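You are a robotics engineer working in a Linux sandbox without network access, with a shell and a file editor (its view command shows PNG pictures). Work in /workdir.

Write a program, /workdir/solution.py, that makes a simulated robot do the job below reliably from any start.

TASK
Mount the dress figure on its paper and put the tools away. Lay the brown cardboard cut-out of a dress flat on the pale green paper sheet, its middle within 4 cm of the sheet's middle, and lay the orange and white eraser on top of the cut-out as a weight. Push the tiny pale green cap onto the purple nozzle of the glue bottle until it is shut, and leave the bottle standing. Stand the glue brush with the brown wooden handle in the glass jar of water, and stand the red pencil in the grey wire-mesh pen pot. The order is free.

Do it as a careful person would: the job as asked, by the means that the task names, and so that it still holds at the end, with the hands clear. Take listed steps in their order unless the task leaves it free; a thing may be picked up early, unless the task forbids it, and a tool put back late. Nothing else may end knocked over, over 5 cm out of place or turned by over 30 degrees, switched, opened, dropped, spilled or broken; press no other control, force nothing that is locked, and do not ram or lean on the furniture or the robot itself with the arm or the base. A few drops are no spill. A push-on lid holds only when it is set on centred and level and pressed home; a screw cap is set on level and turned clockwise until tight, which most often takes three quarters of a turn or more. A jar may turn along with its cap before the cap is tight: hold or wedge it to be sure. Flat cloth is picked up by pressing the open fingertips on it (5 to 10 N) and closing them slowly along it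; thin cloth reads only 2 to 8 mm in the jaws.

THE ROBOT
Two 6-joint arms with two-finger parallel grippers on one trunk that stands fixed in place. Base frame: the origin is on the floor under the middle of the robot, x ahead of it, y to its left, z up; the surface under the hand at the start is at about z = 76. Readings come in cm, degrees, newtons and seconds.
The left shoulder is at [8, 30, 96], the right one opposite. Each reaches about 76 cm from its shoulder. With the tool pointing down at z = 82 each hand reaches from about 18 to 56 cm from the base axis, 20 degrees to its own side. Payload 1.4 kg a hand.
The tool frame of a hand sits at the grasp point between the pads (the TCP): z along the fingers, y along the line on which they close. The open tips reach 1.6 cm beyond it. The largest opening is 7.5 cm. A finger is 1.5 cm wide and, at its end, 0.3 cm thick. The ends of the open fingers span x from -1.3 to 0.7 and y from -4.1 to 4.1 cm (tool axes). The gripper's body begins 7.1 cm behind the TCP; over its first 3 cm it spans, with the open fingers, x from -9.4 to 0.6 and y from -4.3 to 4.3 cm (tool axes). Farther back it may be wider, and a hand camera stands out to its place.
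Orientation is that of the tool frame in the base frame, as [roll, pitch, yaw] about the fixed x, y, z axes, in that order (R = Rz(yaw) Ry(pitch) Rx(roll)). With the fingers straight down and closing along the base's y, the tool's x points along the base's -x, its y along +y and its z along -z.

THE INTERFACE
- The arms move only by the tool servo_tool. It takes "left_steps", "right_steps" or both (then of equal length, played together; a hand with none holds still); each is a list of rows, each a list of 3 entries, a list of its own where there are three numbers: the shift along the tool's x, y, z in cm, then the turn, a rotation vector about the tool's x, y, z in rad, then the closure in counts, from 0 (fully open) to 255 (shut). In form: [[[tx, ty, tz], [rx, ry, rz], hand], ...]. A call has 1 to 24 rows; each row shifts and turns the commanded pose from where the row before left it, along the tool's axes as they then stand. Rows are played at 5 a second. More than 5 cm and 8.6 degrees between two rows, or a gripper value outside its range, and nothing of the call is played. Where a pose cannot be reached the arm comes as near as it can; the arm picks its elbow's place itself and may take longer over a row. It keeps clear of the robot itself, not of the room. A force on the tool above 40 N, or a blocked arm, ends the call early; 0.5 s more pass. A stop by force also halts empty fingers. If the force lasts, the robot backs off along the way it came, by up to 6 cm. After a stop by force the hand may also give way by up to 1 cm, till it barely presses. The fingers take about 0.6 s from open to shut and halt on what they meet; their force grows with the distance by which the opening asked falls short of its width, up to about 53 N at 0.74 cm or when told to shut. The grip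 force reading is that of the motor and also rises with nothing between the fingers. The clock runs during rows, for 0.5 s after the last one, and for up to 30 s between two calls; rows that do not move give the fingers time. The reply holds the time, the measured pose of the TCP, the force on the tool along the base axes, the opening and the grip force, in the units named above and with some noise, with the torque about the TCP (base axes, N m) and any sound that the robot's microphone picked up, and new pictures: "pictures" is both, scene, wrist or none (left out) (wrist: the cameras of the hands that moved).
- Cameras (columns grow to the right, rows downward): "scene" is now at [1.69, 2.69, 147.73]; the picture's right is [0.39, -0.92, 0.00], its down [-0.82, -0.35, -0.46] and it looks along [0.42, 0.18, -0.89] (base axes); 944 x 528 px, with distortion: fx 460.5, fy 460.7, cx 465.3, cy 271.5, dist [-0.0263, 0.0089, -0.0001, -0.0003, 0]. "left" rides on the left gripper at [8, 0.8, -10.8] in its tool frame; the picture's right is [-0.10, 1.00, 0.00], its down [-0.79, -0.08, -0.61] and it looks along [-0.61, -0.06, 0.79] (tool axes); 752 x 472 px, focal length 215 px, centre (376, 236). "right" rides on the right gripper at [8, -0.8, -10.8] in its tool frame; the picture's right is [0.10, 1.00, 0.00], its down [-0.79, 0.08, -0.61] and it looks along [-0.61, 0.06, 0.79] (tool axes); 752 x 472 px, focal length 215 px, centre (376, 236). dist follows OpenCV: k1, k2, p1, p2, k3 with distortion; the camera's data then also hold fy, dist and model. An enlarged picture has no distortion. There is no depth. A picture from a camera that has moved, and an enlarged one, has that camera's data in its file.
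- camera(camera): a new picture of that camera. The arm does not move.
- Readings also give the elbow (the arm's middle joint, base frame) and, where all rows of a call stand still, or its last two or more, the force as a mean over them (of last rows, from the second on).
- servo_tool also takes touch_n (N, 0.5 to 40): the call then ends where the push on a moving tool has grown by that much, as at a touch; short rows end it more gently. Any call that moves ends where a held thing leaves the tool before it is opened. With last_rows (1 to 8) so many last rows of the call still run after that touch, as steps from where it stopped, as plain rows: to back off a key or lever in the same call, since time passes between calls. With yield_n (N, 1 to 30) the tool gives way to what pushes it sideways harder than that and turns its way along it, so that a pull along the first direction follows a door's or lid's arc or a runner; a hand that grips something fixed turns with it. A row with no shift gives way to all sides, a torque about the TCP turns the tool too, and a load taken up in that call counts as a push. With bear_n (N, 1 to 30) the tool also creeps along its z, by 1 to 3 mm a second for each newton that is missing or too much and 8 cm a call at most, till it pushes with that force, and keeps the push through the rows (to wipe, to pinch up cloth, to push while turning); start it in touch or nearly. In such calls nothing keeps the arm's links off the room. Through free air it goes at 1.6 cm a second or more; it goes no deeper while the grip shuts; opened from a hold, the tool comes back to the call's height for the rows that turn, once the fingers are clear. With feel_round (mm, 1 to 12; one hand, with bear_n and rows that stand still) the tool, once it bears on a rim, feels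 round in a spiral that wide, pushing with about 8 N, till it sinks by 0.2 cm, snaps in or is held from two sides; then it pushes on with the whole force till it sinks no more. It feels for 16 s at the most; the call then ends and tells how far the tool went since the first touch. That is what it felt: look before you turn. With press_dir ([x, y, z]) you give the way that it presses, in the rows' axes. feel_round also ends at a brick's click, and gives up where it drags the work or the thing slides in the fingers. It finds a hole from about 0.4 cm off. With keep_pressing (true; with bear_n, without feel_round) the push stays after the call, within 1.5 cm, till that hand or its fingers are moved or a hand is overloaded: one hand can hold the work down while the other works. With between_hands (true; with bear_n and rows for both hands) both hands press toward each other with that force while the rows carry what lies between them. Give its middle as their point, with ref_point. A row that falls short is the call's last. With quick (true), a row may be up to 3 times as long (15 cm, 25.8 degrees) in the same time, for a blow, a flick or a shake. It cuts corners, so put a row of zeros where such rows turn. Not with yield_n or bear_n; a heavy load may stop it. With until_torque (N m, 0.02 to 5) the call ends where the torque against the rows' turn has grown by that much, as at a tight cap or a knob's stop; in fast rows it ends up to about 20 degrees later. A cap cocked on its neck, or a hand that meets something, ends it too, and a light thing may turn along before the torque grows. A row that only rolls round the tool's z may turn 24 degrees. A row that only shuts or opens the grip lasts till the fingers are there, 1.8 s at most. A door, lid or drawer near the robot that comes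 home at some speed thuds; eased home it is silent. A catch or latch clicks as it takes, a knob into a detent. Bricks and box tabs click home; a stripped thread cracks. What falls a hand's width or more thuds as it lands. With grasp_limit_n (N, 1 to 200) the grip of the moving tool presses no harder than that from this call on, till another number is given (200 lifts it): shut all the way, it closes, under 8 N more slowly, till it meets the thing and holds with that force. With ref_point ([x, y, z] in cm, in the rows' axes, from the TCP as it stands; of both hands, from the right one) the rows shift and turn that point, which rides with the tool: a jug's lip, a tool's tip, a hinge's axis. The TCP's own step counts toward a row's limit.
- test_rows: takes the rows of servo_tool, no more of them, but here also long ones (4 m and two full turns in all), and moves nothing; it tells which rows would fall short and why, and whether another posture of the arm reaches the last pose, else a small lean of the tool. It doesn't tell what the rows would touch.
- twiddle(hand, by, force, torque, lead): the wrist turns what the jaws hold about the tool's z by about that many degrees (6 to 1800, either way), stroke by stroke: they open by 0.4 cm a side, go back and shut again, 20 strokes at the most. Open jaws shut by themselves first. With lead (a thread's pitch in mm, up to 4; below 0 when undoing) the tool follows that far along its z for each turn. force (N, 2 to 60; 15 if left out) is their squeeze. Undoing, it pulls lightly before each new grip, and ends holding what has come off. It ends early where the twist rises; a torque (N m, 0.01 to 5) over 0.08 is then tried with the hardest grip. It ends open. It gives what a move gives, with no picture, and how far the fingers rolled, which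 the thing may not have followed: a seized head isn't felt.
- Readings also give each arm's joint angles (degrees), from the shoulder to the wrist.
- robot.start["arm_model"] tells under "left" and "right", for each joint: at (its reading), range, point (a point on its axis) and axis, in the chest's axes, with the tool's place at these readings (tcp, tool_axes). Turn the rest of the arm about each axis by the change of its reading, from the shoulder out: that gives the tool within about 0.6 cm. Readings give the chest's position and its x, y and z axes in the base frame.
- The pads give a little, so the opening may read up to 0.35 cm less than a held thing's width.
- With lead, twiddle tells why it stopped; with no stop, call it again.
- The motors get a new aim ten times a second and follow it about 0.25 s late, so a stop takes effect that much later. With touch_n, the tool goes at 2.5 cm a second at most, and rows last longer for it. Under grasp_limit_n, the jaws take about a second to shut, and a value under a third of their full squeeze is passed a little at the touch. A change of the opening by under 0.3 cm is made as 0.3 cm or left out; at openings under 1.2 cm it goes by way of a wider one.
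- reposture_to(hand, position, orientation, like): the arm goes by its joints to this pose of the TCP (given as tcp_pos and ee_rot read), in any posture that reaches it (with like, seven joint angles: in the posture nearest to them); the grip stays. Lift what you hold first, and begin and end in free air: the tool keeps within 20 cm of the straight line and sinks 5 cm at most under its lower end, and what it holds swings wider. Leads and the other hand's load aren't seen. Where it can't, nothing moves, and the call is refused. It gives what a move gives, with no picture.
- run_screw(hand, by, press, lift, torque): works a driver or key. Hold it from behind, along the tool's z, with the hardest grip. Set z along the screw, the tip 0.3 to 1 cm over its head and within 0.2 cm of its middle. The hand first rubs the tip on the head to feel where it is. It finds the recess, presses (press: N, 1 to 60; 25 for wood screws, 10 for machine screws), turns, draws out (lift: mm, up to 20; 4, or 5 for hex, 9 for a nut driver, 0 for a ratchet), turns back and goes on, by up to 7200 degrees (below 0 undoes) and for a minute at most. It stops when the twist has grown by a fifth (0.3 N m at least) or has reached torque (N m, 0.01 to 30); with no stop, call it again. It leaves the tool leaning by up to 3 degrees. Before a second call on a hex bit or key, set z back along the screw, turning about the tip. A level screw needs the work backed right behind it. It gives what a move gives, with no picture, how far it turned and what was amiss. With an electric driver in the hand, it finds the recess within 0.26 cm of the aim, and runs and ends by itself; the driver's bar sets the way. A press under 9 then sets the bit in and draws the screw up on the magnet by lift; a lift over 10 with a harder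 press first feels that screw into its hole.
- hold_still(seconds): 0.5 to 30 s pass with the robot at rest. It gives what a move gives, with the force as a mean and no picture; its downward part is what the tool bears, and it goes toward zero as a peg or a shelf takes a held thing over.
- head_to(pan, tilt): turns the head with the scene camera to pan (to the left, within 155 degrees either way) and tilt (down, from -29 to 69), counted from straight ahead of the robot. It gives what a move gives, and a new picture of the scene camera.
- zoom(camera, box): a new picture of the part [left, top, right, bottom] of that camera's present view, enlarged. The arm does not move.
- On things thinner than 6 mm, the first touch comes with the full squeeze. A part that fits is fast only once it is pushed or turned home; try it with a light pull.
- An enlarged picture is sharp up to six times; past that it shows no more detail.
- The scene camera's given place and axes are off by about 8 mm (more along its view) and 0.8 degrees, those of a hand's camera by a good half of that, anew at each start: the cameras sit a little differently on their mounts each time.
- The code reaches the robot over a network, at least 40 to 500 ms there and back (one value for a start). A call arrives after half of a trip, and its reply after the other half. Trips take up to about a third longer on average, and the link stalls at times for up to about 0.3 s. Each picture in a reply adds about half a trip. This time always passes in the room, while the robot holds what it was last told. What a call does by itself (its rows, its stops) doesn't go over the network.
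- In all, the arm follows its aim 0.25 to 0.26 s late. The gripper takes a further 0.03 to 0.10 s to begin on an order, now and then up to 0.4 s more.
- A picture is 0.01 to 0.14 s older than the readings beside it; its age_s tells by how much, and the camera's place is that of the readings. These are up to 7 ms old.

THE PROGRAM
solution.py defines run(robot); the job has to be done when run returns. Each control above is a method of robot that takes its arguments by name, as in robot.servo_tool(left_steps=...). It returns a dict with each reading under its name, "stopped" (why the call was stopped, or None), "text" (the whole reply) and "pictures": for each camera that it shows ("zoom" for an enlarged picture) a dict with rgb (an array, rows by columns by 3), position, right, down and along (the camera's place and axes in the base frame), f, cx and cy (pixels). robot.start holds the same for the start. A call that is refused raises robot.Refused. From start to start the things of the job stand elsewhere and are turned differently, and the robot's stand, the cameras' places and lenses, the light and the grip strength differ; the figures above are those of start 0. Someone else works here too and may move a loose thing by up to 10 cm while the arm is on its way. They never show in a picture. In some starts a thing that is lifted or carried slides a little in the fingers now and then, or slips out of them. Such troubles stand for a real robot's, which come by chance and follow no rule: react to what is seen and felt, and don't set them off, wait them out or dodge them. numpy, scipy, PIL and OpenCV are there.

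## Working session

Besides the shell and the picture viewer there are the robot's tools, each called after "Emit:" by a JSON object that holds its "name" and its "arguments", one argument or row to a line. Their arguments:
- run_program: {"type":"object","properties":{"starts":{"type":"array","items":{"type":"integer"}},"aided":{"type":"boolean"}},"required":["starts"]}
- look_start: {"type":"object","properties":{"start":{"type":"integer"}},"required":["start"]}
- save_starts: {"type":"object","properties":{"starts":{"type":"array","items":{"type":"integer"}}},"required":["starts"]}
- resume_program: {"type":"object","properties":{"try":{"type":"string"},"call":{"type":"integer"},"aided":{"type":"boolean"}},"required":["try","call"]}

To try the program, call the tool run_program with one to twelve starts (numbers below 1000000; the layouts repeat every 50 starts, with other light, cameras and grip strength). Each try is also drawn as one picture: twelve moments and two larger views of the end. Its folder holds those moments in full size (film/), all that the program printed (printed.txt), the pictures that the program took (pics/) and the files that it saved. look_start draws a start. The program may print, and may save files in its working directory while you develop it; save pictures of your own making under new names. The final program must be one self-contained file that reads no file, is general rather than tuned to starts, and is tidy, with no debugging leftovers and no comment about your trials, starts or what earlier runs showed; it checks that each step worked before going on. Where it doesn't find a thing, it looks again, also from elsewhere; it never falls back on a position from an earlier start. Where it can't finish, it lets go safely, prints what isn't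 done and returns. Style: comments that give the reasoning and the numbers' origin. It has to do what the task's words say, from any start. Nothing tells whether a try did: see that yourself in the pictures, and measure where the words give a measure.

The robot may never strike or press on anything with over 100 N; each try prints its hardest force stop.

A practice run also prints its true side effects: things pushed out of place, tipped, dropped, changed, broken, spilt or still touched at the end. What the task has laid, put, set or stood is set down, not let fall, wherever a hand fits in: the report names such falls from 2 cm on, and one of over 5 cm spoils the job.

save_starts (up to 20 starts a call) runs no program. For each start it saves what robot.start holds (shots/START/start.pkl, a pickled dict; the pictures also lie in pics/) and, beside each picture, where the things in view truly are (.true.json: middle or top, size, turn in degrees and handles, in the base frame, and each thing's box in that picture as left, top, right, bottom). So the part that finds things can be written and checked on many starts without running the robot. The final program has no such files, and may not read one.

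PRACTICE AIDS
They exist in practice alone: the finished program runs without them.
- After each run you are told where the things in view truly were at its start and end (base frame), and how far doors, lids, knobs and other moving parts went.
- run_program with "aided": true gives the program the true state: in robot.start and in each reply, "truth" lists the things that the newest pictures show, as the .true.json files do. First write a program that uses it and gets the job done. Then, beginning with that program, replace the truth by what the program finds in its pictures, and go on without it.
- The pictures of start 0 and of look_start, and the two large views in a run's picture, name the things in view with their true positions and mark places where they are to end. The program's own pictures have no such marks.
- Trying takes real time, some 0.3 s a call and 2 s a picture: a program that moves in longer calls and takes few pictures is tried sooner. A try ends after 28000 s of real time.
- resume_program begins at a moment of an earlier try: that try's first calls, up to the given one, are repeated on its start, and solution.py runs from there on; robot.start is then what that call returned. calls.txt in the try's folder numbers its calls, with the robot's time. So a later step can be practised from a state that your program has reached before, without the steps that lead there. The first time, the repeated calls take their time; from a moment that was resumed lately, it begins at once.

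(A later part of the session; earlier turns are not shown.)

```bash
cd /workdir; cat dev/parts/35_plan.py
```

```text
# ---------------------------------------------------------------- the steps

HOVER = 4.5                             # the hand looks from this far above a grasp
LOW = 2.4                               # a height between the sheet's curled edge (1.4) and the robot's plate (4)
YAWS = rad(np.arange(0, 360, 10))


def held_at(tool, thing):
    """The thing's pose in the frame of the tool: a hold."""
    return Poses(apply(inverse(tool.R), thing.p - tool.p), inverse(tool.R) @ thing.R, tool.cost)


def tool_at(place, hold):
    """The tool's pose when the thing, held so, is at a place."""
    R = place.R @ inverse(hold.R)
    return Poses(place.p - apply(R, hold.p), R, place.cost + hold.cost)


class Grip:
    """How a thing is pinched off the table.

    The jaws come down at `opening`, shut with `squeeze` newtons and must then read between `widths`.
    The pads pass through the thing `height` above the table, at one of the `stations` (x along the
    thing, cost), with the tips `lowest` above the table; at 0 they feel for it.
    Tilts are about the line of closing, positive with the camera underneath, and cost 1 at `ease`.
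    Rolls lift one finger above the other. Jaws that come down at a skew turn the thing as they shut;
    a tilt then helps to reach a thing that lies across the arm. Angles are in degrees.
    """

    TILTS = (-20, -10, 0, 10, 20, 30, 40, 48)       # beyond these the hand's body meets the table

    def __init__(self, opening, widths, squeeze, stations, height, lowest, ease,
                 yaws=(0, 180), tilts=TILTS, rolls=(0,), skews=(0,)):
        self.opening, self.widths, self.squeeze, self.touches = opening, widths, squeeze, lowest == 0
        k, yaw, tilt, roll, skew = grid(range(len(stations)), rad(yaws), rad(tilts), rad(rolls), rad(skews))
        x, cost = np.array(stations, float)[k.astype(int)].T
        R = turn(2, yaw + skew) @ turn(0, roll) @ turn(1, -tilt) @ DOWN
        # The flat tip, 1.6 cm beyond the TCP, is 1.4 cm wide: a tilt puts its corner lower.
        tip = lowest + 0.68 * np.abs(R[:, 2, 0]) + 1.5 * np.abs(R[:, 2, 1])
        p = np.outer(x, [1, 0, 0]) + height * UP + R[..., 2] * ((tip - height) / R[:, 2, 2] - 1.6)[:, None]
        self.tools = Poses(p, R, cost + (tilt / rad(ease)) ** 2 + (roll / rad(10)) ** 2 + (skew / rad(35)) ** 2)


GRIPS = {
    # Across the waist or the stand's stem, and too lightly to buckle the card.
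    # Tilted any further, the tips would hold the card's thin edge with their corners only.
    SHAPES["cut-out"]: Grip(5.0, (0.9, 4.2), 16, [(2.95, 0), (-5.8, 0.2)], 0.15, 0, 14, tilts=(-10, 0, 10)),
    SHAPES["eraser"]: Grip(5.6, (0.7, 3.4), 15, [(0, 0)], 0.7, 0.2, 30, rolls=(-10, 0, 10), skews=(-30, -15, 0, 15, 30)),
    # The tips stay above the rim, which goes down to the bottle's collar.
    SHAPES["cap"]: Grip(3.6, (0.6, 1.7), 30, [(0, 0)], 1.3, 0.8, 12, range(0, 360, 10), (-10, 0, 10, 20, 30)),
    # Leaning over its top, so that the hand is above it once it is upright again.
    SHAPES["fallen cap"]: Grip(3.6, (0.6, 1.7), 30, [(1.4, 0)], 0.62, 0, 90, tilts=(-20, 0, 20, 30, 40, 48)),
    # So far toward an end that the fingers stay above the vessel's rim.
    SHAPES["pencil"]: Grip(3.2, (0.25, 1.3), 40, [(x * s, cost) for x, cost in ((3.5, 0.3), (5, 0), (6.5, 0.5))
                                                  for s in (-1, 1)], 0.4, 0, 60),
    SHAPES["brush"]: Grip(3.2, (0.25, 1.4), 40, [(-3.5, 0.3), (-5, 0), (-6.5, 0.5)], 0.6, 0, 60),
}


def best_pose(space, tools, rise):
    """The tool poses' costs with the arm's strain added, there and `rise` above."""
    low, high = (space.chain.solve(tools.p + up * UP, tools.R) for up in (0, rise))
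    cost = np.where(np.minimum(space.slack(low), space.slack(high)) > 2, tools.cost, np.inf)
    usable = np.isfinite(cost)
    cost[usable] += space.strain(low[usable]) + 0.5 * space.strain(high[usable])
    return cost


def swung(tools, rise, ahead, yaw):
    """The tool poses lifted, moved away from the robot and turned about the vertical."""
    return Poses(tools.p + [ahead, 0, rise], turn(2, yaw) @ tools.R)


class Step:
    """Carrying a thing to a place on, or in, its target."""

    height = 0.05                       # of a flat thing's origin, once it lies on its target

    def __init__(self, thing, target, things):
        self.thing, self.target = thing, target
        self.others = [other for other in things if other is not thing]

    @property
    def sheltered(self):
        """Whether a flat thing must go partly under the robot's plate."""
        return self.thing.shape.flat and self.target is not None and self.target.p[0] < EDGE + 5

    @property
    def rise(self):
        """The thing comes down to its place from this far above."""
        return LOW - self.height if self.sheltered else 4.0

    @property
    def grip(self):
        return GRIPS[self.thing.shape]

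    def holds(self):
        shape = self.thing.shape
        return held_at(self.grip.tools, Poses(shape.level * UP, shape.rest))

    def ready(self):
        return self.thing.p is not None and self.target.p is not None

    def done(self):
        return self.ready() and self.thing.laid and self.met()

    def release_space(self, arm, hold):
        load = load_spheres(self.thing.shape, hold) if self.thing.shape.flat else NO_LOAD
        return Space(arm, self.others, self.grip.opening - 1.5, load)

    def on_sheet(self, tools):
        """For poses of the tool, whether an open fingertip would be over the sheet."""
        sheet = next(thing for thing in self.others if thing.name == "sheet")
        tips = [tools.p + apply(tools.R, [0, side * self.grip.opening / 2, 1.6]) for side in (-1, 1)]
        return sheet.p is not None and np.any(np.all(np.abs((tips - sheet.p) @ sheet.R[:, :2]) < np.add(SHEET, 1), -1), 0)

    def grasp_costs(self, arm, shift=0.0):
        """What it costs the arm to take each hold, were the thing shifted so far."""
        tools = tool_at(Poses(self.thing.p + shift, self.thing.R), self.holds())
        tools.cost += 2 * self.on_sheet(tools)
        return best_pose(Space(arm, self.others, self.grip.opening), tools, HOVER)

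    def release(self, arm, hold):
        """The best pose of the tool for setting the thing down; the nearer to straight down the better."""
        tools = tool_at(self.places(), Poses(hold.p, hold.R))
        tools.cost += (1 + tools.R[:, 2, 2]) ** 2
        space = self.release_space(arm, hold)
        tools.cost = best_pose(space, tools, self.rise)
        if np.isfinite(tools.cost).any():
            tools = tools[np.isfinite(tools.cost)]
            tools.cost += self.drawbacks(space, tools, hold)
        return tools[tools.cost.argmin()]

    def drawbacks(self, space, tools, hold):
        """Further costs of reachable poses for setting down: under the plate there must also be a way in."""
        costs, best = np.full(len(tools.p), np.inf), np.argsort(tools.cost)[:20]
        costs[best] = self.sheltered and np.min([
            best_pose(space, swung(tools[best], self.rise, ahead, yaw), HOVER)
            + best_pose(space, swung(tools[best], self.rise, ahead / 2, yaw / 2), 0) for ahead, yaw in Space.EXITS], 0) / 2
        return costs

    def plan(self, arms):
        """The cheapest way to do the step with one hold: (cost, arm, hold)."""
        holds, best = self.holds(), (np.inf, None, None)
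        for arm in arms:
            costs = self.grasp_costs(arm)
            for k in np.argsort(costs):
                if costs[k] >= best[0] - 0.1:
                    break
                cost = costs[k] + self.release(arm, holds[k]).cost
                if cost < best[0]:
                    best = cost, arm, holds[k]
        return best

    def set_down(self, arm, tool):
        """Lowers till the thing is borne, and eases off so that parting fingers drag no paper along.

        Tells if the thing has come down to its place.
        """
        arm.slide(tool.p + 0.8 * UP, tool.R, 0.3)
        arm.touch_down(tool.p, tool.R)
        arm.lift_off()
        return True

    def leave(self, arm, tool):
        """Parts the fingers just enough, and rises slowly at first, as a tip may still be touching paper."""
        arm.open(arm.width + (1.4 if self.thing.shape.flat else 2.3), 2)
        arm.slide(arm.pose[0] + 0.6 * UP, tool.R, 0.05)
        arm.slide(arm.pose[0] + max(self.rise - 0.6, 2) * UP, tool.R)


class MountFigure(Step):
    text = "lay the cut-out on the sheet"

    def places(self):
        """The sheet's middle, or up to 2.6 cm off it where the arm needs that, or to bare the skirt for the weight."""
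        yaw, off, way = grid(YAWS, [0, 1.3, 2.6], rad([-45, 0, 45]))
        p = self.target.p + off[:, None] * heading(way) + self.height * UP
        covered = np.maximum(EDGE + 4 - (p[:, 0] - 2.8 * np.cos(yaw)), 0)
        return Poses(p, turn(2, yaw), (off / 2.2) ** 2 + 2.5 * (covered - covered.min()))

    def met(self):
        """The task allows 4 cm; the rest is left for the error of measuring."""
        return norm(self.thing.p - self.target.p) < 3.5


class WeighDown(Step):
    text = "lay the eraser on the cut-out"
    height = 0.9

    def __init__(self, thing, mounting, things):
        super().__init__(thing, mounting.thing, things)
        self.mounting = mounting

    def ready(self):
        return super().ready() and self.mounting.done()

    def places(self):
        """On the skirt, the figure's broadest part, and best along the figure."""
        yaw, x = grid(YAWS, [-0.9, -2.0, -2.8, 0.2])
        p = self.target.p + np.outer(x, self.target.R[:, 0]) + self.height * UP
        return Poses(p, turn(2, yaw) @ self.target.R, 0.7 * np.sin(yaw) ** 2 + 0.5 * np.abs(x + 0.9))

    def met(self):
        """The sleeve's middle is 1.2 cm from the eraser's own; the card must bear both."""
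        x, y, _ = (self.thing.p - self.target.p) @ self.target.R
        return abs(y) < np.interp(x, *np.transpose(DRESS), 0, 0) - 0.8


class CapBottle(Step):
    text = "push the cap onto the bottle"
    rise = 3.5

    def __init__(self, thing, target, things):
        super().__init__(thing, target, things)
        self.aims = itertools.cycle([0.0, 0.4, -0.4])

    def release_space(self, arm, hold):
        """The fingers are meant to come right up to the nozzle."""
        space = super().release_space(arm, hold)
        space.cylinders = [c for c in space.cylinders if norm(c[0] - self.target.at(SEAT)) > 2]
        return space

    def places(self):
        return Poses(np.tile(self.target.at(SEAT), (len(YAWS), 1)), turn(2, YAWS) @ UPRIGHT)

    def set_down(self, arm, tool):
        """Threads the cap over the tip, then pushes along the bottle's axis till it snaps."""
        # Tilted jaws squeeze the cap away from the hand's camera, and seen from there its distance is the least
        # certain: so each new try aims a little nearer or farther.
        away = unit(-tool.R[:, 0] * [1, 1, 0])
        seat, tip = tool.p - away * (0.14 - 0.8 * tool.R[2, 0] + next(self.aims)), TIP - SEAT
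        arm.inch(seat + (tip + 0.7) * UP, tool.R)
        arm.settle(seat + (tip + 0.7) * UP, 0.1, 0.3)
        arm.rig.heard.clear()
        arm.inch(seat + (tip - 1.2) * UP, pace=0.08)
        if arm.pose[0][2] > seat[2] + tip - 0.45:       # the rim has met the tip
            return False
        for force in (20, 26, 32):      # push fits take up to 30 N
            arm.push(arm.chain.solve(seat, tool.R), force)
            if any("snap" in sound for sound in arm.rig.heard):
                self.thing.fast, self.target.shape = True, SHAPES["shut bottle"]
                self.target.shapes, self.target.shown = [self.target.shape], np.inf
                return True
        return False

    def done(self):
        return self.thing.fast and self.target.p is not None


class StandIn(Step):
    """Stands a stick in a vessel, its +x end down (the brush's bristles)."""

    def __init__(self, thing, target, things):
        super().__init__(thing, target, things)
        self.text = f"stand the {thing.name} in the {target.name}"
        self.depth = target.shape.bulk[0][1]

    @property
    def rise(self):
        return self.depth + 2.0

    def places(self):
        """The lower end just above the bottom; a lean keeps the shaft and that end equally far from the wall."""
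        flips = np.arange(0, 6, self.thing.shape.symmetry)
        yaw, lean, side, flip = grid(YAWS, rad([-18, 0, 10, 18]), rad([-15, 0, 15]), flips)
        down = turn(2, yaw) @ turn(0, side) @ turn(1, np.pi / 2 - lean)
        axis = down[..., 0]
        foot = self.target.p + 1.0 * UP - axis * [1, 1, 0] / axis[:, 2:] * (self.depth - 1) / 2
        slant = np.arccos(-axis[:, 2])
        return Poses(foot - self.thing.shape.bulk[0][1] * axis, down @ turn(2, flip), ((slant - rad(15)) / rad(15)) ** 2)

    def drawbacks(self, space, tools, hold):
        """Above the vessel the head should see the stick, to tell if it has pivoted."""
        return 2 * space.obscurity(space.chain.solve(tools.p + self.rise * UP, tools.R), hold)

    def set_down(self, arm, tool):
        """Goes in slowly, and no further if the end meets the rim: the soft arm then lags behind."""
        arm.slide(tool.p + (self.depth - 2.5) * UP, tool.R, 0.15)
        return arm.pose[0][2] < tool.p[2] + self.depth - 1.8 and super().set_down(arm, tool)

    def leave(self, arm, tool):
        """Draws back along the fingers, as the stick may come to lean on one of them."""
        arm.open(self.grip.opening, 2)
        arm.slide(arm.pose[0] + UP - 4 * tool.R[:, 2], tool.R)

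    def met(self):
        return abs(self.thing.R[2, 0]) > 0.7 and norm((self.thing.p - self.target.p)[:2]) < 5


class SetAside(Step):
    """Puts a step's thing on bare table, best where and how that step is easy with a new hold."""

    def __init__(self, step, arms, room):
        super().__init__(step.thing, None, step.others)
        arms = arms if step.target and step.target.p is not None else []
        shape, holds = step.thing.shape, step.holds()
        x, y, yaw = grid(np.arange(26, 55, 4), np.arange(-40, 41, 4), YAWS[::3])
        p = np.column_stack([x, y, np.full(len(x), TABLE + shape.level)])
        width = np.min([room(p + s * shape.reach * heading(yaw)) for s in np.linspace(-1, 1, 5)], 0)
        spots = Poses(p, turn(2, yaw) @ shape.rest)[width >= min(4.0, np.sort(width)[-50])]
        onward = np.full(len(spots.p), 20.0)
        for arm in arms:
            later = np.array([step.release(arm, holds[k]).cost for k in range(len(holds.p))])
            for k in np.argsort(later + holds.cost)[:4]:
                cost = best_pose(Space(arm, self.others, self.grip.opening), tool_at(spots, holds[k]), HOVER)
                onward = np.minimum(onward, cost + later[k])
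        spots.cost = onward
        self.spots = spots[np.argsort(onward)[:400]]

    def places(self):
        return self.spots


def tips_at(point, R, cost=0.0):
    """Poses of the shut tool that put the lowest corner of its tips at a point."""
    corner = -np.tanh(10 * R[..., 2, :]) * [0.68, 0.3, 0] + 1.6 * UP
    return Poses(point - apply(R, corner), R, cost)


def strokes(space, starts, stride):
    """Leads the tips on from each start (point, attitude, cost) by equal strides, turning the hand as it needs.

    After each stride it yields the cheapest path so far, with its mean cost.
    """
    (points, R, fixed), each = starts, np.arange(len(starts[0]))
    turns = rad(6) * np.vstack([np.zeros(3), np.eye(3), -np.eye(3), np.transpose(grid(*[[-1, 1]] * 3))])
    path = [tips_at(points, R, best_pose(space, tips_at(points, R), HOVER))]
    while np.isfinite(path[-1].cost).any():
        options = tips_at(points + len(path) * stride, rot(turns)[:, None] @ path[-1].R, 2 * norm(turns)[:, None])
        options.cost = best_pose(space, options, HOVER)
        path.append(options[options.cost.argmin(0), each])
        costs = fixed + 2 * np.mean([poses.cost for poses in path], 0)
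        k = costs.argmin()
        yield Poses([poses.p[k] for poses in path], [poses.R[k] for poses in path], costs[k])


def plan_rake(step, arms, room):
    """The best way to rake a flat thing along with the shut fingertips: (cost, arm, holds along the way).

    The tips may lean out over it from any side, so they reach farther than a pinch, which must lie across it.
    They go down 1.2 cm behind it or, where they cannot, on its edge, and then have to trust to friction.
    """
    thing, best = step.thing, (np.inf, None, None)
    width, body = thing.shape.edges[0].points[:, 1].max(), load_spheres(thing.shape, thing.pose)
    for skew, arm, side in itertools.product(rad([0, -17, 17, -34, 34, -50, 50]), arms, rad([90, -90])):
        way, out = thing.R @ heading(side + skew), thing.p - arm.chain.base
        yaw, tilt, spin, behind = grid(np.arctan2(out[1], out[0]) + rad(np.arange(-50, 51, 10)),
                                       rad([20, 35, 45, 50, 55, 59, 63]), rad(np.arange(-120, 121, 20)), [0.3, 1.2])
        points = thing.p * [1, 1, 0] + TABLE * UP - np.outer(width + behind, way) / np.cos(skew)
        R = turn(2, yaw) @ turn(1, -tilt) @ DOWN @ turn(2, spin)
        fixed = (tilt / rad(60)) ** 2 + (skew / rad(45)) ** 2 + 3 * (1.2 - behind)
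        space = Space(arm, step.others, 0.0)
        costs = best_pose(space, tips_at(points, R, fixed), HOVER)
        if costs.min() >= best[0]:
            continue
        k = np.argsort(costs)[:8]
        for path in itertools.islice(strokes(space, (points[k], R[k], fixed[k]), 1.5 * way), 2, 7, 2):
            shift = (1.5 * len(path.p) - 2.7) * way
            # Raked at a skew, the thing goes somewhere between the stroke's way and straight across itself.
            swept = body[:, :3] + np.linspace(0, [shift, thing.R[:, 1] * (thing.R[:, 1] @ shift)], 4)[1:, :, None]
            knocks = sum(ramp((norm((swept - other.p)[..., :2]) - body[:, 3]).min(-1) - other.shape.reach, 0.5, -2).mean()
                         for other in step.others if other.standing)
            # Till a pinch can take it, the thing should at least come nearer.
            onward = min(14 + norm(out + shift) - norm(out), *(step.grasp_costs(other, shift).min() for other in arms))
            cramped = ramp((room(body[:, :3] + shift) - body[:, 3]).min(), 2.5, -0.5)
            cost = path.cost[0] + 8 * knocks + 4 * cramped + onward / 2
            if cost < best[0]:
                best = cost, arm, held_at(path, thing)
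    return best
```

```bash
cd /workdir; cat dev/parts/30_motion.py
```

```text
# ---------------------------------------------------------------- moving the arms

class Arm:
    """One arm. `motors` are its readings; `q` and `pose` are corrected by the calibration.

    Each joint acts as a spring toward its command, against dry friction. So a command is put
    ahead by the joint's play in the direction of travel, and further ahead to make a force.
    """

    PLAY = rad([0.2, 0.65, 0.4, 0.3, 0.35, 0.3])            # measured by reversing each joint
    STICKY = [(1, rad(0.7)), (0, rad(0.35)), (2, rad(0.5))]     # joints, and the least moves that they follow
    STIFFNESS = np.array([8e3, 8e3, 8e3, 1e3, 1e3, 1e3])    # N cm per radian, measured by pressing on the table
    FULL = 7.5                                              # the largest opening

    def __init__(self, rig, side):
        start = rig.robot.start
        self.rig, self.side = rig, side
        self.nominal = Chain(start, side)                           # as the robot reckons
        self.chain, self.offset = Chain(start, side), np.zeros(6)   # as calibrated
        self.motors = self.command = self.nominal.read(start, side)
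        p, R = self.nominal.pose(self.motors)
        eye, axes = camera_pose(start["pictures"][side])
        self.mount = R.T @ (eye - p), R.T @ axes
        self.closure, self.anchored = 0, False

    @property
    def q(self):
        return self.motors + self.offset

    @property
    def pose(self):
        return self.chain.pose(self.q)

    @property
    def width(self):
        return self.rig.reply[self.side + "_width"]

    def commands(self, path, pace):
        """One command for each row along the joint waypoints, eased in and out.

        At pace 1 a row is 4 cm or 7 degrees (the limits are 5 cm and 8.6 degrees).
        """
        path = np.vstack([self.motors, np.reshape(path, (-1, 6)) - self.offset])
        dense = np.vstack([path[:1]] + [np.linspace(a, b, 13)[1:] for a, b in zip(path, path[1:])])
        p, R = self.chain.pose(dense)
        turns = np.maximum(norm(rotvec(inverse(R[:-1]) @ R[1:])), np.abs(np.diff(dense, axis=0)).max(1))
        length = np.r_[0, np.cumsum(np.maximum(norm(np.diff(p, axis=0)) / 4, turns / rad(7)) / pace + 1e-9)]
        shares = np.r_[0.45, np.ones(int(length[-1] + 0.2)), 0.6, 0.25]
        marks = np.r_[0, np.cumsum(shares)] / shares.sum() * length[-1]
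        aims = np.column_stack([np.interp(marks, length, joint) for joint in dense.T])
        commands, lead = [], np.zeros(6)        # a joint that is to stand still is left slack, so that it cannot jerk
        for before, aim in zip(aims, aims[1:]):
            pull = np.clip(np.abs(aim - before) / rad(0.05), 0, 1)
            lead = lead + pull * (self.PLAY * np.sign(aim - before) - lead)
            commands.append(aim + lead)
        return commands

    def rows(self, commands):
        """The rows that lead through the commands; a step too long for one row is split."""
        chain = [self.command]
        for command in commands:
            (a, b), (A, B) = self.chain.pose(np.array([chain[-1], command]))
            count = 1 + int(max(norm(b - a) / 4.8, norm(rotvec(A.T @ B)) / rad(8.3)))
            chain += list(np.linspace(chain[-1], command, count + 1)[1:])
        p, R = self.chain.pose(np.array(chain))
        shifts, turns = apply(inverse(R[:-1]), np.diff(p, axis=0)), rotvec(inverse(R[:-1]) @ R[1:])
        return [[shift.tolist(), turned.tolist(), self.closure] for shift, turned in zip(shifts, turns)]

    def anchor(self):
        """Gives the command as a whole pose: rows are relative, and each stop sets it anew, by a little."""
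        p, R = self.nominal.pose(self.command)
        self.rig.call(self.rig.robot.reposture_to, hand=self.side, position=p.tolist(),
                      orientation=Rotation.from_matrix(R).as_euler("xyz", degrees=True).tolist(),
                      like=list(self.rig.reply[self.side + "_joint angles"]))
        self.anchored = True

    def travel(self, space, q, pace=1.0):
        self.rig.send({self: self.commands(space.route(self.q, q), pace)}, rest=1)

    def reach(self, p, R):
        q = self.chain.solve(p, R)
        if not np.isfinite(q).all():
            raise Trouble("the arm cannot reach along its way")
        return q

    def slide(self, goal, R=None, pace=0.4):
        """Moves the TCP in a straight line, at the attitude R or else the present one."""
        p, now = self.pose
        line = np.linspace(p, goal, 2 + int(norm(goal - p) / 1.5))[1:]
        self.rig.send({self: self.commands(self.reach(line, now if R is None else R), pace)})

    def inch(self, goal, R=None, pace=0.3):
        """A short, exact move. A heavy joint that would move too little to break free is left alone,
        and the lighter ones make up for it, which turns the tool by a degree or two.
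        """
        q, free = self.reach(goal, self.pose[1] if R is None else R), np.array([1, 1, 1, 1, 1, 0])
        for joint, least in self.STICKY:
            if abs(q[joint] - self.q[joint]) < least:
                q[joint], free[joint] = self.q[joint], 0
                J = self.chain.jacobian(q)[:3] * free
                q += J.T @ np.linalg.solve(J @ J.T + 25 * np.eye(3), goal - self.chain.pose(q)[0])
        self.rig.send({self: self.commands(q, pace)})

    def settle(self, goal, across, upward):
        """Trims what friction leaves of the TCP's error, till it is within the two tolerances."""
        for _ in range(4):
            miss = goal - self.pose[0]
            if abs(miss[2]) > upward:
                self.inch(goal)
            elif norm(miss[:2]) > across:
                self.inch(goal - miss[2] * UP)

    def lead(self, force):
        """How far each joint's command must be ahead for the tool to push with a force."""
        return force @ self.chain.jacobian(self.q)[:3] / self.STIFFNESS

    def bear(self, force):
        """Makes the hand, where it is, bear down with this force."""
        self.rig.send({self: list(np.linspace(self.command, self.motors + self.lead(-force * UP), 5)[1:])})

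    def touch_down(self, goal, R, beyond=1.6):
        """Lowers to `goal` and on by up to `beyond` till the hand meets something, and bears on that with 4 N.

        A step is what 2 N bend the arm by, but no less than friction leaves; lagging by one is a touch.
        """
        step = np.clip(self.chain.jacobian(self.q)[2] @ self.lead(2 * UP), 0.3, 0.4)
        for depth in np.arange(step, beyond + step / 2, step):
            self.slide(goal - depth * UP, R, 0.12)
            if self.pose[0][2] > goal[2] - depth + 0.9 * step:
                return self.bear(4)

    def lift_off(self):
        """Rises from a touch to 0.5 to 2 mm above it. Friction swallows such small moves, so the aim creeps on.

        The joints are left leaning downward on their friction, so that nothing wedges the hand further up.
        """
        (p, R), aim = self.pose, 0.08
        for _ in range(8):
            rise = self.pose[0][2] - p[2]
            if not 0.05 < rise < 0.2:
                self.slide(p + aim * UP, R, 0.1)
                aim += 0.04 * np.sign(0.12 - rise)
        self.bear(1)

    def push(self, q, force):
        """Presses straight down with `force` from the posture q, or till the robot stops it, then lets up."""
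        with contextlib.suppress(Trouble):
            self.rig.send({self: list(np.linspace(self.command, q - self.offset + self.lead(-force * UP), 9)[1:])}, rest=2)
        self.bear(0)

    def open(self, width, rows=1):
        """Sets the opening, over several rows where the fingers are to part gently."""
        for step in np.linspace(self.width, width, rows + 1)[1:]:
            self.closure = int(255 * np.clip(1 - step / self.FULL, 0, 1))
            self.rig.send({self: [self.command]})

    def shut(self, squeeze):
        self.closure = 255
        self.rig.send({self: [self.command]}, rest=3, grasp_limit_n=squeeze)


class Rig:
    """The robot with its calibration: plays commands and takes pictures."""

    def __init__(self, robot):
        self.robot, self.reply, self.heard = robot, robot.start, []
        self.arms = [Arm(self, "left"), Arm(self, "right")]
        self.eye = np.array(robot.start["pictures"]["scene"]["position"])
        self.calibration = Calibration(self.arms)

    def note(self, reply):
        self.reply = reply
        self.heard.append(reply.get("heard") or "")
        for arm in self.arms:
            arm.motors = arm.nominal.read(reply, arm.side)

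    def call(self, move, **arguments):
        """Makes a move and notes its readings; a move that is refused or cut short is trouble."""
        try:
            self.note(move(**arguments))
        except self.robot.Refused as refusal:
            raise Trouble(refusal) from None
        if self.reply["stopped"] or "out of reach" in self.reply["text"]:
            for arm in self.arms:       # the robot has put its commands back to where the arms are
                arm.command, arm.anchored = arm.motors, False
            raise Trouble(self.reply["stopped"] or "a pose was out of reach")

    def send(self, commands, rest=0, **options):
        """Plays each arm's commands, all arms together, then `rest` still rows."""
        rows = {arm: arm.rows(own) for arm, own in commands.items()}
        count = max(map(len, rows.values())) + rest
        for arm, own in rows.items():
            own += [[[0, 0, 0], [0, 0, 0], arm.closure]] * (count - len(own))
        for part in np.array_split(np.arange(count), -(-count // 24)):
            steps = {arm.side + "_steps": own[part[0]:part[-1] + 1] for arm, own in rows.items()}
            self.call(self.robot.servo_tool, **steps, **options)
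        for arm, own in commands.items():
            arm.command = own[-1]

    def view(self, picture, arm=None, white=None):
        if arm:
            return View(picture, lambda view: self.calibration.hand_camera_pose(arm, view.motors + view.sag), arm, white)
        given = camera_pose(picture)
        return View(picture, lambda view: self.calibration.scene_pose(given), white=white)

    def look(self, arm=None):
        """A picture from an arm's hand, or else from the head."""
        camera = arm.side if arm else "scene"
        return self.view(self.robot.camera(camera=camera)["pictures"][camera], arm)

    def zoom(self, view, point, radius):
        """An enlargement that shows `radius` round a point; the camera must not have moved since `view`."""
        half = np.clip(view.f[0] * radius / norm(point - view.p), view.size[1] / 12, view.size[1] / 2)
        half = half * view.size / view.size[1]
        middle = np.clip(view.project(point), half, view.size - half)
        reply = self.robot.zoom(camera=view.arm.side if view.arm else "scene",
                                box=np.rint(np.r_[middle - half, middle + half]).astype(int).tolist())
        return self.view(reply["pictures"]["zoom"], view.arm, view.white)
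```

```bash
cd /workdir; cat dev/parts/40_scout.py
```

```text
# ---------------------------------------------------------------- keeping track of the things

def best_fit(shape, views, guesses, last):
    """Fits each guess (p, R, moves) to the three views that show it best.

    All views vote for the winner; a near tie goes to the one that lies like the `last` attitude.
    Returns its scores, with a loose and with a close outline, and its pose.
    """
    def scores(p, R):
        return np.array([shape.score(view, p, R, shape.step)[0] for view in views])

    def clearest(p, R):
        return [views[k] for k in np.argsort(-scores(p, R))[:3]]

    fits = [(*shape.refine(clearest(p, R), p, R, moves, [shape.step]), moves) for p, R, moves in guesses]
    alike = [0 if last is None else abs(R[:, 0] @ last[:, 0]) for _, R, _ in fits]
    p, R, moves = fits[np.argmax([scores(p, R).sum() for p, R, _ in fits] + 0.05 * np.array(alike))]
    clear, loose = clearest(p, R), np.sort(scores(p, R))[-3:].mean()
    p, R = shape.refine(clear, p, R, moves, [shape.step / 2, shape.step / 4])
    return loose, np.mean([shape.score(view, p, R, shape.step / 2) for view in clear]), p, R


def leanings(stick, views):
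    """Guesses for a stick in its vessel: one end on the bottom, the shaft within the rim."""
    shape, (_, depth, radius) = stick.shape, stick.vessel.shape.bulk[0]
    inner = radius - 0.8
    yaw, back, side, out = grid(YAWS, np.array([-0.5, 0.1, 0.5, 1]) * inner, [-1.5, 0, 1.5], [0, inner / 2, inner])
    foot = apply(turn(2, yaw), np.column_stack([-back, side, np.full(len(yaw), 0.5)]))
    down = unit(foot - out[:, None] * heading(yaw) - depth * UP)
    across = unit(np.cross(UP, down))
    p, R = stick.vessel.p + foot - shape.bulk[0][1] * down, np.stack([down, across, np.cross(down, across)], -1)
    scores = sum(shape.score(view, p, R, shape.step) for view in views)
    return [(p[k], R[k], np.diag([0.3, 0.3, 0, 0.03, 0.03, 0])[[0, 1, 3, 4]]) for k in np.argsort(-scores)[:3]]


class Scout:
    """Looks for the things, and looks again before and after they are handled."""

    # Postures of the right arm, in degrees; the left one mirrors them. Those of the sweep show
    # the table from many sides and turn each joint widely, which the calibration needs.
    RAISED, PARKED = rad([0, 24, 78, 76, 0, 0]), rad([-75, 18, 81, 81, 0, 0])
    SWEEP = rad([[35, 5, 100, 62, 40, 30], [-15, 8, 108, 80, -35, 50], [32, -5, 112, 64, 20, -85],
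                 [5, 25, 85, 25, -30, -40], [-5, 50, 30, 80, 5, -70]])
    AREA = np.array([40.0, 0.0]), 62.0      # a circle round all that the arms reach
    DIM = 0.55                              # with more obscurity, half of a held stick is hidden
    MOVED = 13.0                            # a loose thing may be moved by 10 cm

    def __init__(self, rig, things):
        self.rig, self.things = rig, things
        self.scene, self.sweeps = None, 0

    def posture(self, arm, q):
        return q * ([-1, 1, 1, 1, -1, -1] if arm.side == "left" else 1) + arm.offset

    def park(self):
        """Swings the empty arms out to their sides, clear of each other and of the head's view."""
        for arm in self.rig.arms:
            q = self.posture(arm, self.PARKED)
            if np.abs(arm.q - q).max() > rad(5):
                arm.travel(Space(arm, self.things, arm.width), q)
            if not arm.anchored:
                arm.anchor()

    def sweep(self):
        """Pictures from both hands, taken from farther out each time; it ends with the arms parked."""
        rig, views = self.rig, []

        def go(q):
            rig.send({arm: arm.commands(self.posture(arm, q), 1.0) for arm in rig.arms}, rest=1)

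        # Later sweeps keep higher, as a stick may stand in its vessel by then.
        outward = rad([-12 * (self.sweeps % 3), -6 * min(self.sweeps, 1), 0, 0, 0, 0])
        self.sweeps += 1
        go(self.RAISED)
        for q in self.SWEEP:
            go(q + outward)
            views += [rig.look(arm) for arm in rig.arms]
        go(self.PARKED)
        return views

    def peek(self, arm, point):
        """A picture from low down that shows 10 cm in under the robot's plate, round a point."""
        space = Space(arm, self.things, arm.width)
        q = np.random.default_rng(0).uniform(arm.chain.low, arm.chain.high, (200000, 6))
        p, R = arm.chain.pose(q)
        eye = p + apply(R, arm.mount[0])
        sight = apply(inverse(R @ arm.mount[1]), unit(point - eye))
        under = (PLATE_LEVELS[0] - TABLE) * (eye[:, 0] - EDGE) / np.maximum(eye[:, 2] - PLATE_LEVELS[0], 1)
        good = (under > 10) & (sight[:, 2] > 0.8) & (sight[:, 1] < -0.25)      # the fingers fill the lower half
        q, distance = q[good], norm(point - eye[good])
        cost = np.where(space.gaps(q)[1] > TABLE + 10, distance + 10 * space.strain(q), np.inf)
        if not np.isfinite(cost).any():
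            return []
        arm.travel(space, q[cost.argmin()])
        view = self.rig.look(arm)
        self.park()
        return [view]

    def calibrate(self):
        """Fits arms and cameras to each other, and returns the pictures that it took for that."""
        rig, views = self.rig, []
        for _ in range(3):
            views += self.sweep()
            picture = rig.robot.head_to(pan=0, tilt=58)["pictures"]["scene"]
            scene = rig.view(picture)
            rig.calibration.set_reference(scene, camera_pose(picture))
            if rig.calibration.fit(views) >= 30:        # twice the unknowns of an arm
                self.scene = scene
                return views
        raise Trouble("the cameras' pictures do not agree")

    def review(self):
        """Brings all poses up to date: by the head where that will do, else with the hands' cameras too."""
        views = self.calibrate() if self.scene is None else []
        self.park()
        if not views:
            self.scene = self.rig.look()
        for thing in self.things:
            if thing.p is not None and thing.score(self.scene) < thing.shown - 0.12:
                # From one side, a stick that leans looks like one that lies.
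                if not self.spot(thing, [self.scene], [] if thing.vessel else [self.scene], thing.p, self.MOVED):
                    thing.p = None
        for _ in range(2):
            lost = [thing for thing in self.things if thing.p is None and not thing.fast]
            if lost:
                views = [self.scene] + (views or self.sweep())
                for thing in lost:
                    any(self.spot(thing, views, sources, *self.AREA) for sources in (views[:1], views[1:]))
                for thing in lost:
                    if thing.name == "sheet" and thing.p is not None and thing.p[0] < EDGE + 5:
                        low = [view for arm in self.rig.arms for view in self.peek(arm, thing.p)]
                        self.spot(thing, views + low, views[:1] + low, thing.p, self.MOVED)
                views = []
        for thing in self.things:
            if thing.p is not None:
                thing.shown = thing.score(self.scene)

    def guesses(self, thing, shape, views, sources, middle, radius):
        """Likely poses: the last one, or those in its vessel, and what the sources show where nothing else stands."""
        standing = [other for other in self.things if other is not thing and other.standing]
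        found = [(p, R, shape.slides) for view in sources for p, R in shape.search(view, middle, radius)
                 if shape.flat or all(norm(p - other.p) > other.shape.reach for other in standing)]
        if thing.vessel:
            return found + (leanings(thing, views) if thing.vessel.p is not None else [])
        return found + ([(thing.p, thing.R, shape.slides)] if thing.p is not None and shape is thing.shape else [])

    def spot(self, thing, views, *search):
        """Takes over the best fit that is a clear sighting; less will do where the thing is expected."""
        fits = []
        for shape in thing.shapes:
            guesses = self.guesses(thing, shape, views, *search)
            if guesses:
                loose, close, p, R = best_fit(shape, views, guesses, thing.R)
                expected = abs(R[2, 0]) > 0.7 if thing.vessel else thing.p is not None and norm(p - thing.p) < 1.2
                # Over the robot's plate the head sees the table only from 2.5 cm beyond its edge.
                bare = np.mean((p + shape.edges[0].points @ R.T)[:, 0] > EDGE + 2.5)
                share = max(bare, 0.75) if not expected else 0.8 if thing.vessel else 0.65 * max(bare, 0.4)
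                if loose >= share * shape.sure:
                    if shape.symmetry == np.pi and thing.R is not None and R[:, 0] @ thing.R[:, 0] < 0:
                        R = R @ turn(2, np.pi)      # it looks the same, and a planned hold stays good
                    # One picture hardly tells an upright cap from a fallen one, so the last shape has a lead.
                    fits.append((close + 0.05 * (shape is thing.shape), shape, p, R))
        if fits:
            _, thing.shape, thing.p, thing.R = max(fits, key=lambda fit: fit[0])
        return bool(fits)

    def past(self, arm, view):
        """A picture of the head's without the part that the arm covers now."""
        centres, radii = Space(arm, [], arm.width).spheres(arm.q)
        return view.veiled(centres, radii + 1.0)

    def make_way(self, space, near, blindness):
        """Takes the arm to a clear, high posture close to `near`, where `blindness` of the postures is least."""
        q = near + np.random.default_rng(0).normal(0, rad([35, 20, 25, 20, 30, 15]), (2000, 6))
        q = q[np.isfinite(space.strain(q)) & (space.chain.pose(q)[0][:, 0] > 2 * EDGE)]     # clear of the other arm
        low = ramp(space.gaps(q)[1], Space.FLOOR, Space.FLOOR - 5)
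        cost = 8 * blindness(q) + space.strain(q) + 8 * low + 2 * norm(q - near)
        space.arm.travel(space, q[cost.argmin()], 0.7)

    def refind(self, thing, space):
        """Moves the arm out of the way and looks round a thing's last place with the head; tells if it is seen."""
        around = thing.p + np.vstack([reach * heading(YAWS) for reach in (2, 10)])
        self.make_way(space, space.arm.q, lambda q: space.hidden(q, around))
        self.scene, thing.shown = self.past(space.arm, self.rig.look()), np.inf
        return self.spot(thing, [self.scene], [self.scene], thing.p, self.MOVED)

    def remains(self, thing, arm):
        """How much of the outline that the head saw of a thing it sees still; NaN if the arm hides too much."""
        before, now = (thing.score(self.past(arm, view)) for view in (self.scene, self.rig.look()))
        return now / before if before > 0.15 else np.nan

    def measure(self, thing, arm):
        """With the hand above a thing: measures it anew, or at least makes sure that it has stayed.

        A hand's camera sees too little of the sheet, and takes shadows for glass or mesh.
        """
        if thing.shape.edges[0].colour not in ("sheet", "grey"):
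            view, before, small = self.rig.look(arm), thing.p, thing.shape.reach < 3
            if small:
                view = self.rig.zoom(view, thing.p + thing.shape.cores[0], 4)
            if self.spot(thing, [view], [view] if small else [], before, 2.5):
                # A glancing view tells the distance badly, as a slight error in height makes a large one there.
                sight = unit(thing.p + thing.shape.cores[0] - view.p)
                level = unit(sight * [1, 1, 0])
                thing.p = thing.p + level * ((before - thing.p) @ level) * ramp(np.arccos(-sight[2]), rad(55), rad(70))
                thing.shown = thing.score(self.scene)
                return True
        return self.remains(thing, arm) > 0.7

    def slid(self, thing, arm, hold):
        """The new hold if a stick has pivoted between the pads or slid along itself, else None.

        The hand's camera lies in the plane of both motions, so the head has to help.
        """
        if not thing.shape.stick or Space(arm, [], arm.width).obscurity(arm.q, hold) > self.DIM:
            return None
        p, R = arm.pose
        # Without enlargement a shaded stick is too thin to show its colour.
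        views = self.rig.look(arm), self.past(arm, self.rig.zoom(self.scene, p + R @ hold.p, 12))
        pivot, shift = grid(rad(np.arange(-45, 46, 1.5)), np.arange(-4, 4.1, 0.5))
        axis, pads = hold.R[:, 0], 0.8 * UP
        holds = Poses(pads + apply(turn(1, pivot), hold.p - pads + np.outer(shift, axis)), turn(1, pivot) @ hold.R)
        places = Poses(p + apply(R, holds.p), R @ holds.R)
        hand, head = (thing.shape.shaft_score(view, places) for view in views)
        scores = head + 0.5 * hand - 0.03 * np.abs(shift)       # only the ends tell a shift, and they are faint
        best = scores.argmax()
        near = np.all([norm(holds.p - hold.p + x * (holds.R[..., 0] - axis)) < 1.1 for x in (-9, 9)], 0)    # at both ends
        return holds[best] if head[best] > 0.25 and scores[best] > scores[near].max() + 0.08 else None

    def room(self):
        """A function that tells how far points are from anything but bare table, in the head's last picture."""
        x, y = np.meshgrid(np.arange(0, 100, 0.5), np.arange(-80, 80, 0.5))
        bare = sample(self.scene.colour("bare"), self.scene.project(np.stack([x, y, 0 * x + TABLE], -1))) > 0.5
        distance = np.float32(0.5 * ndimage.distance_transform_edt(bare))
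        return lambda points: sample(distance, 2 * (points[..., :2] + [0, 80]))
```

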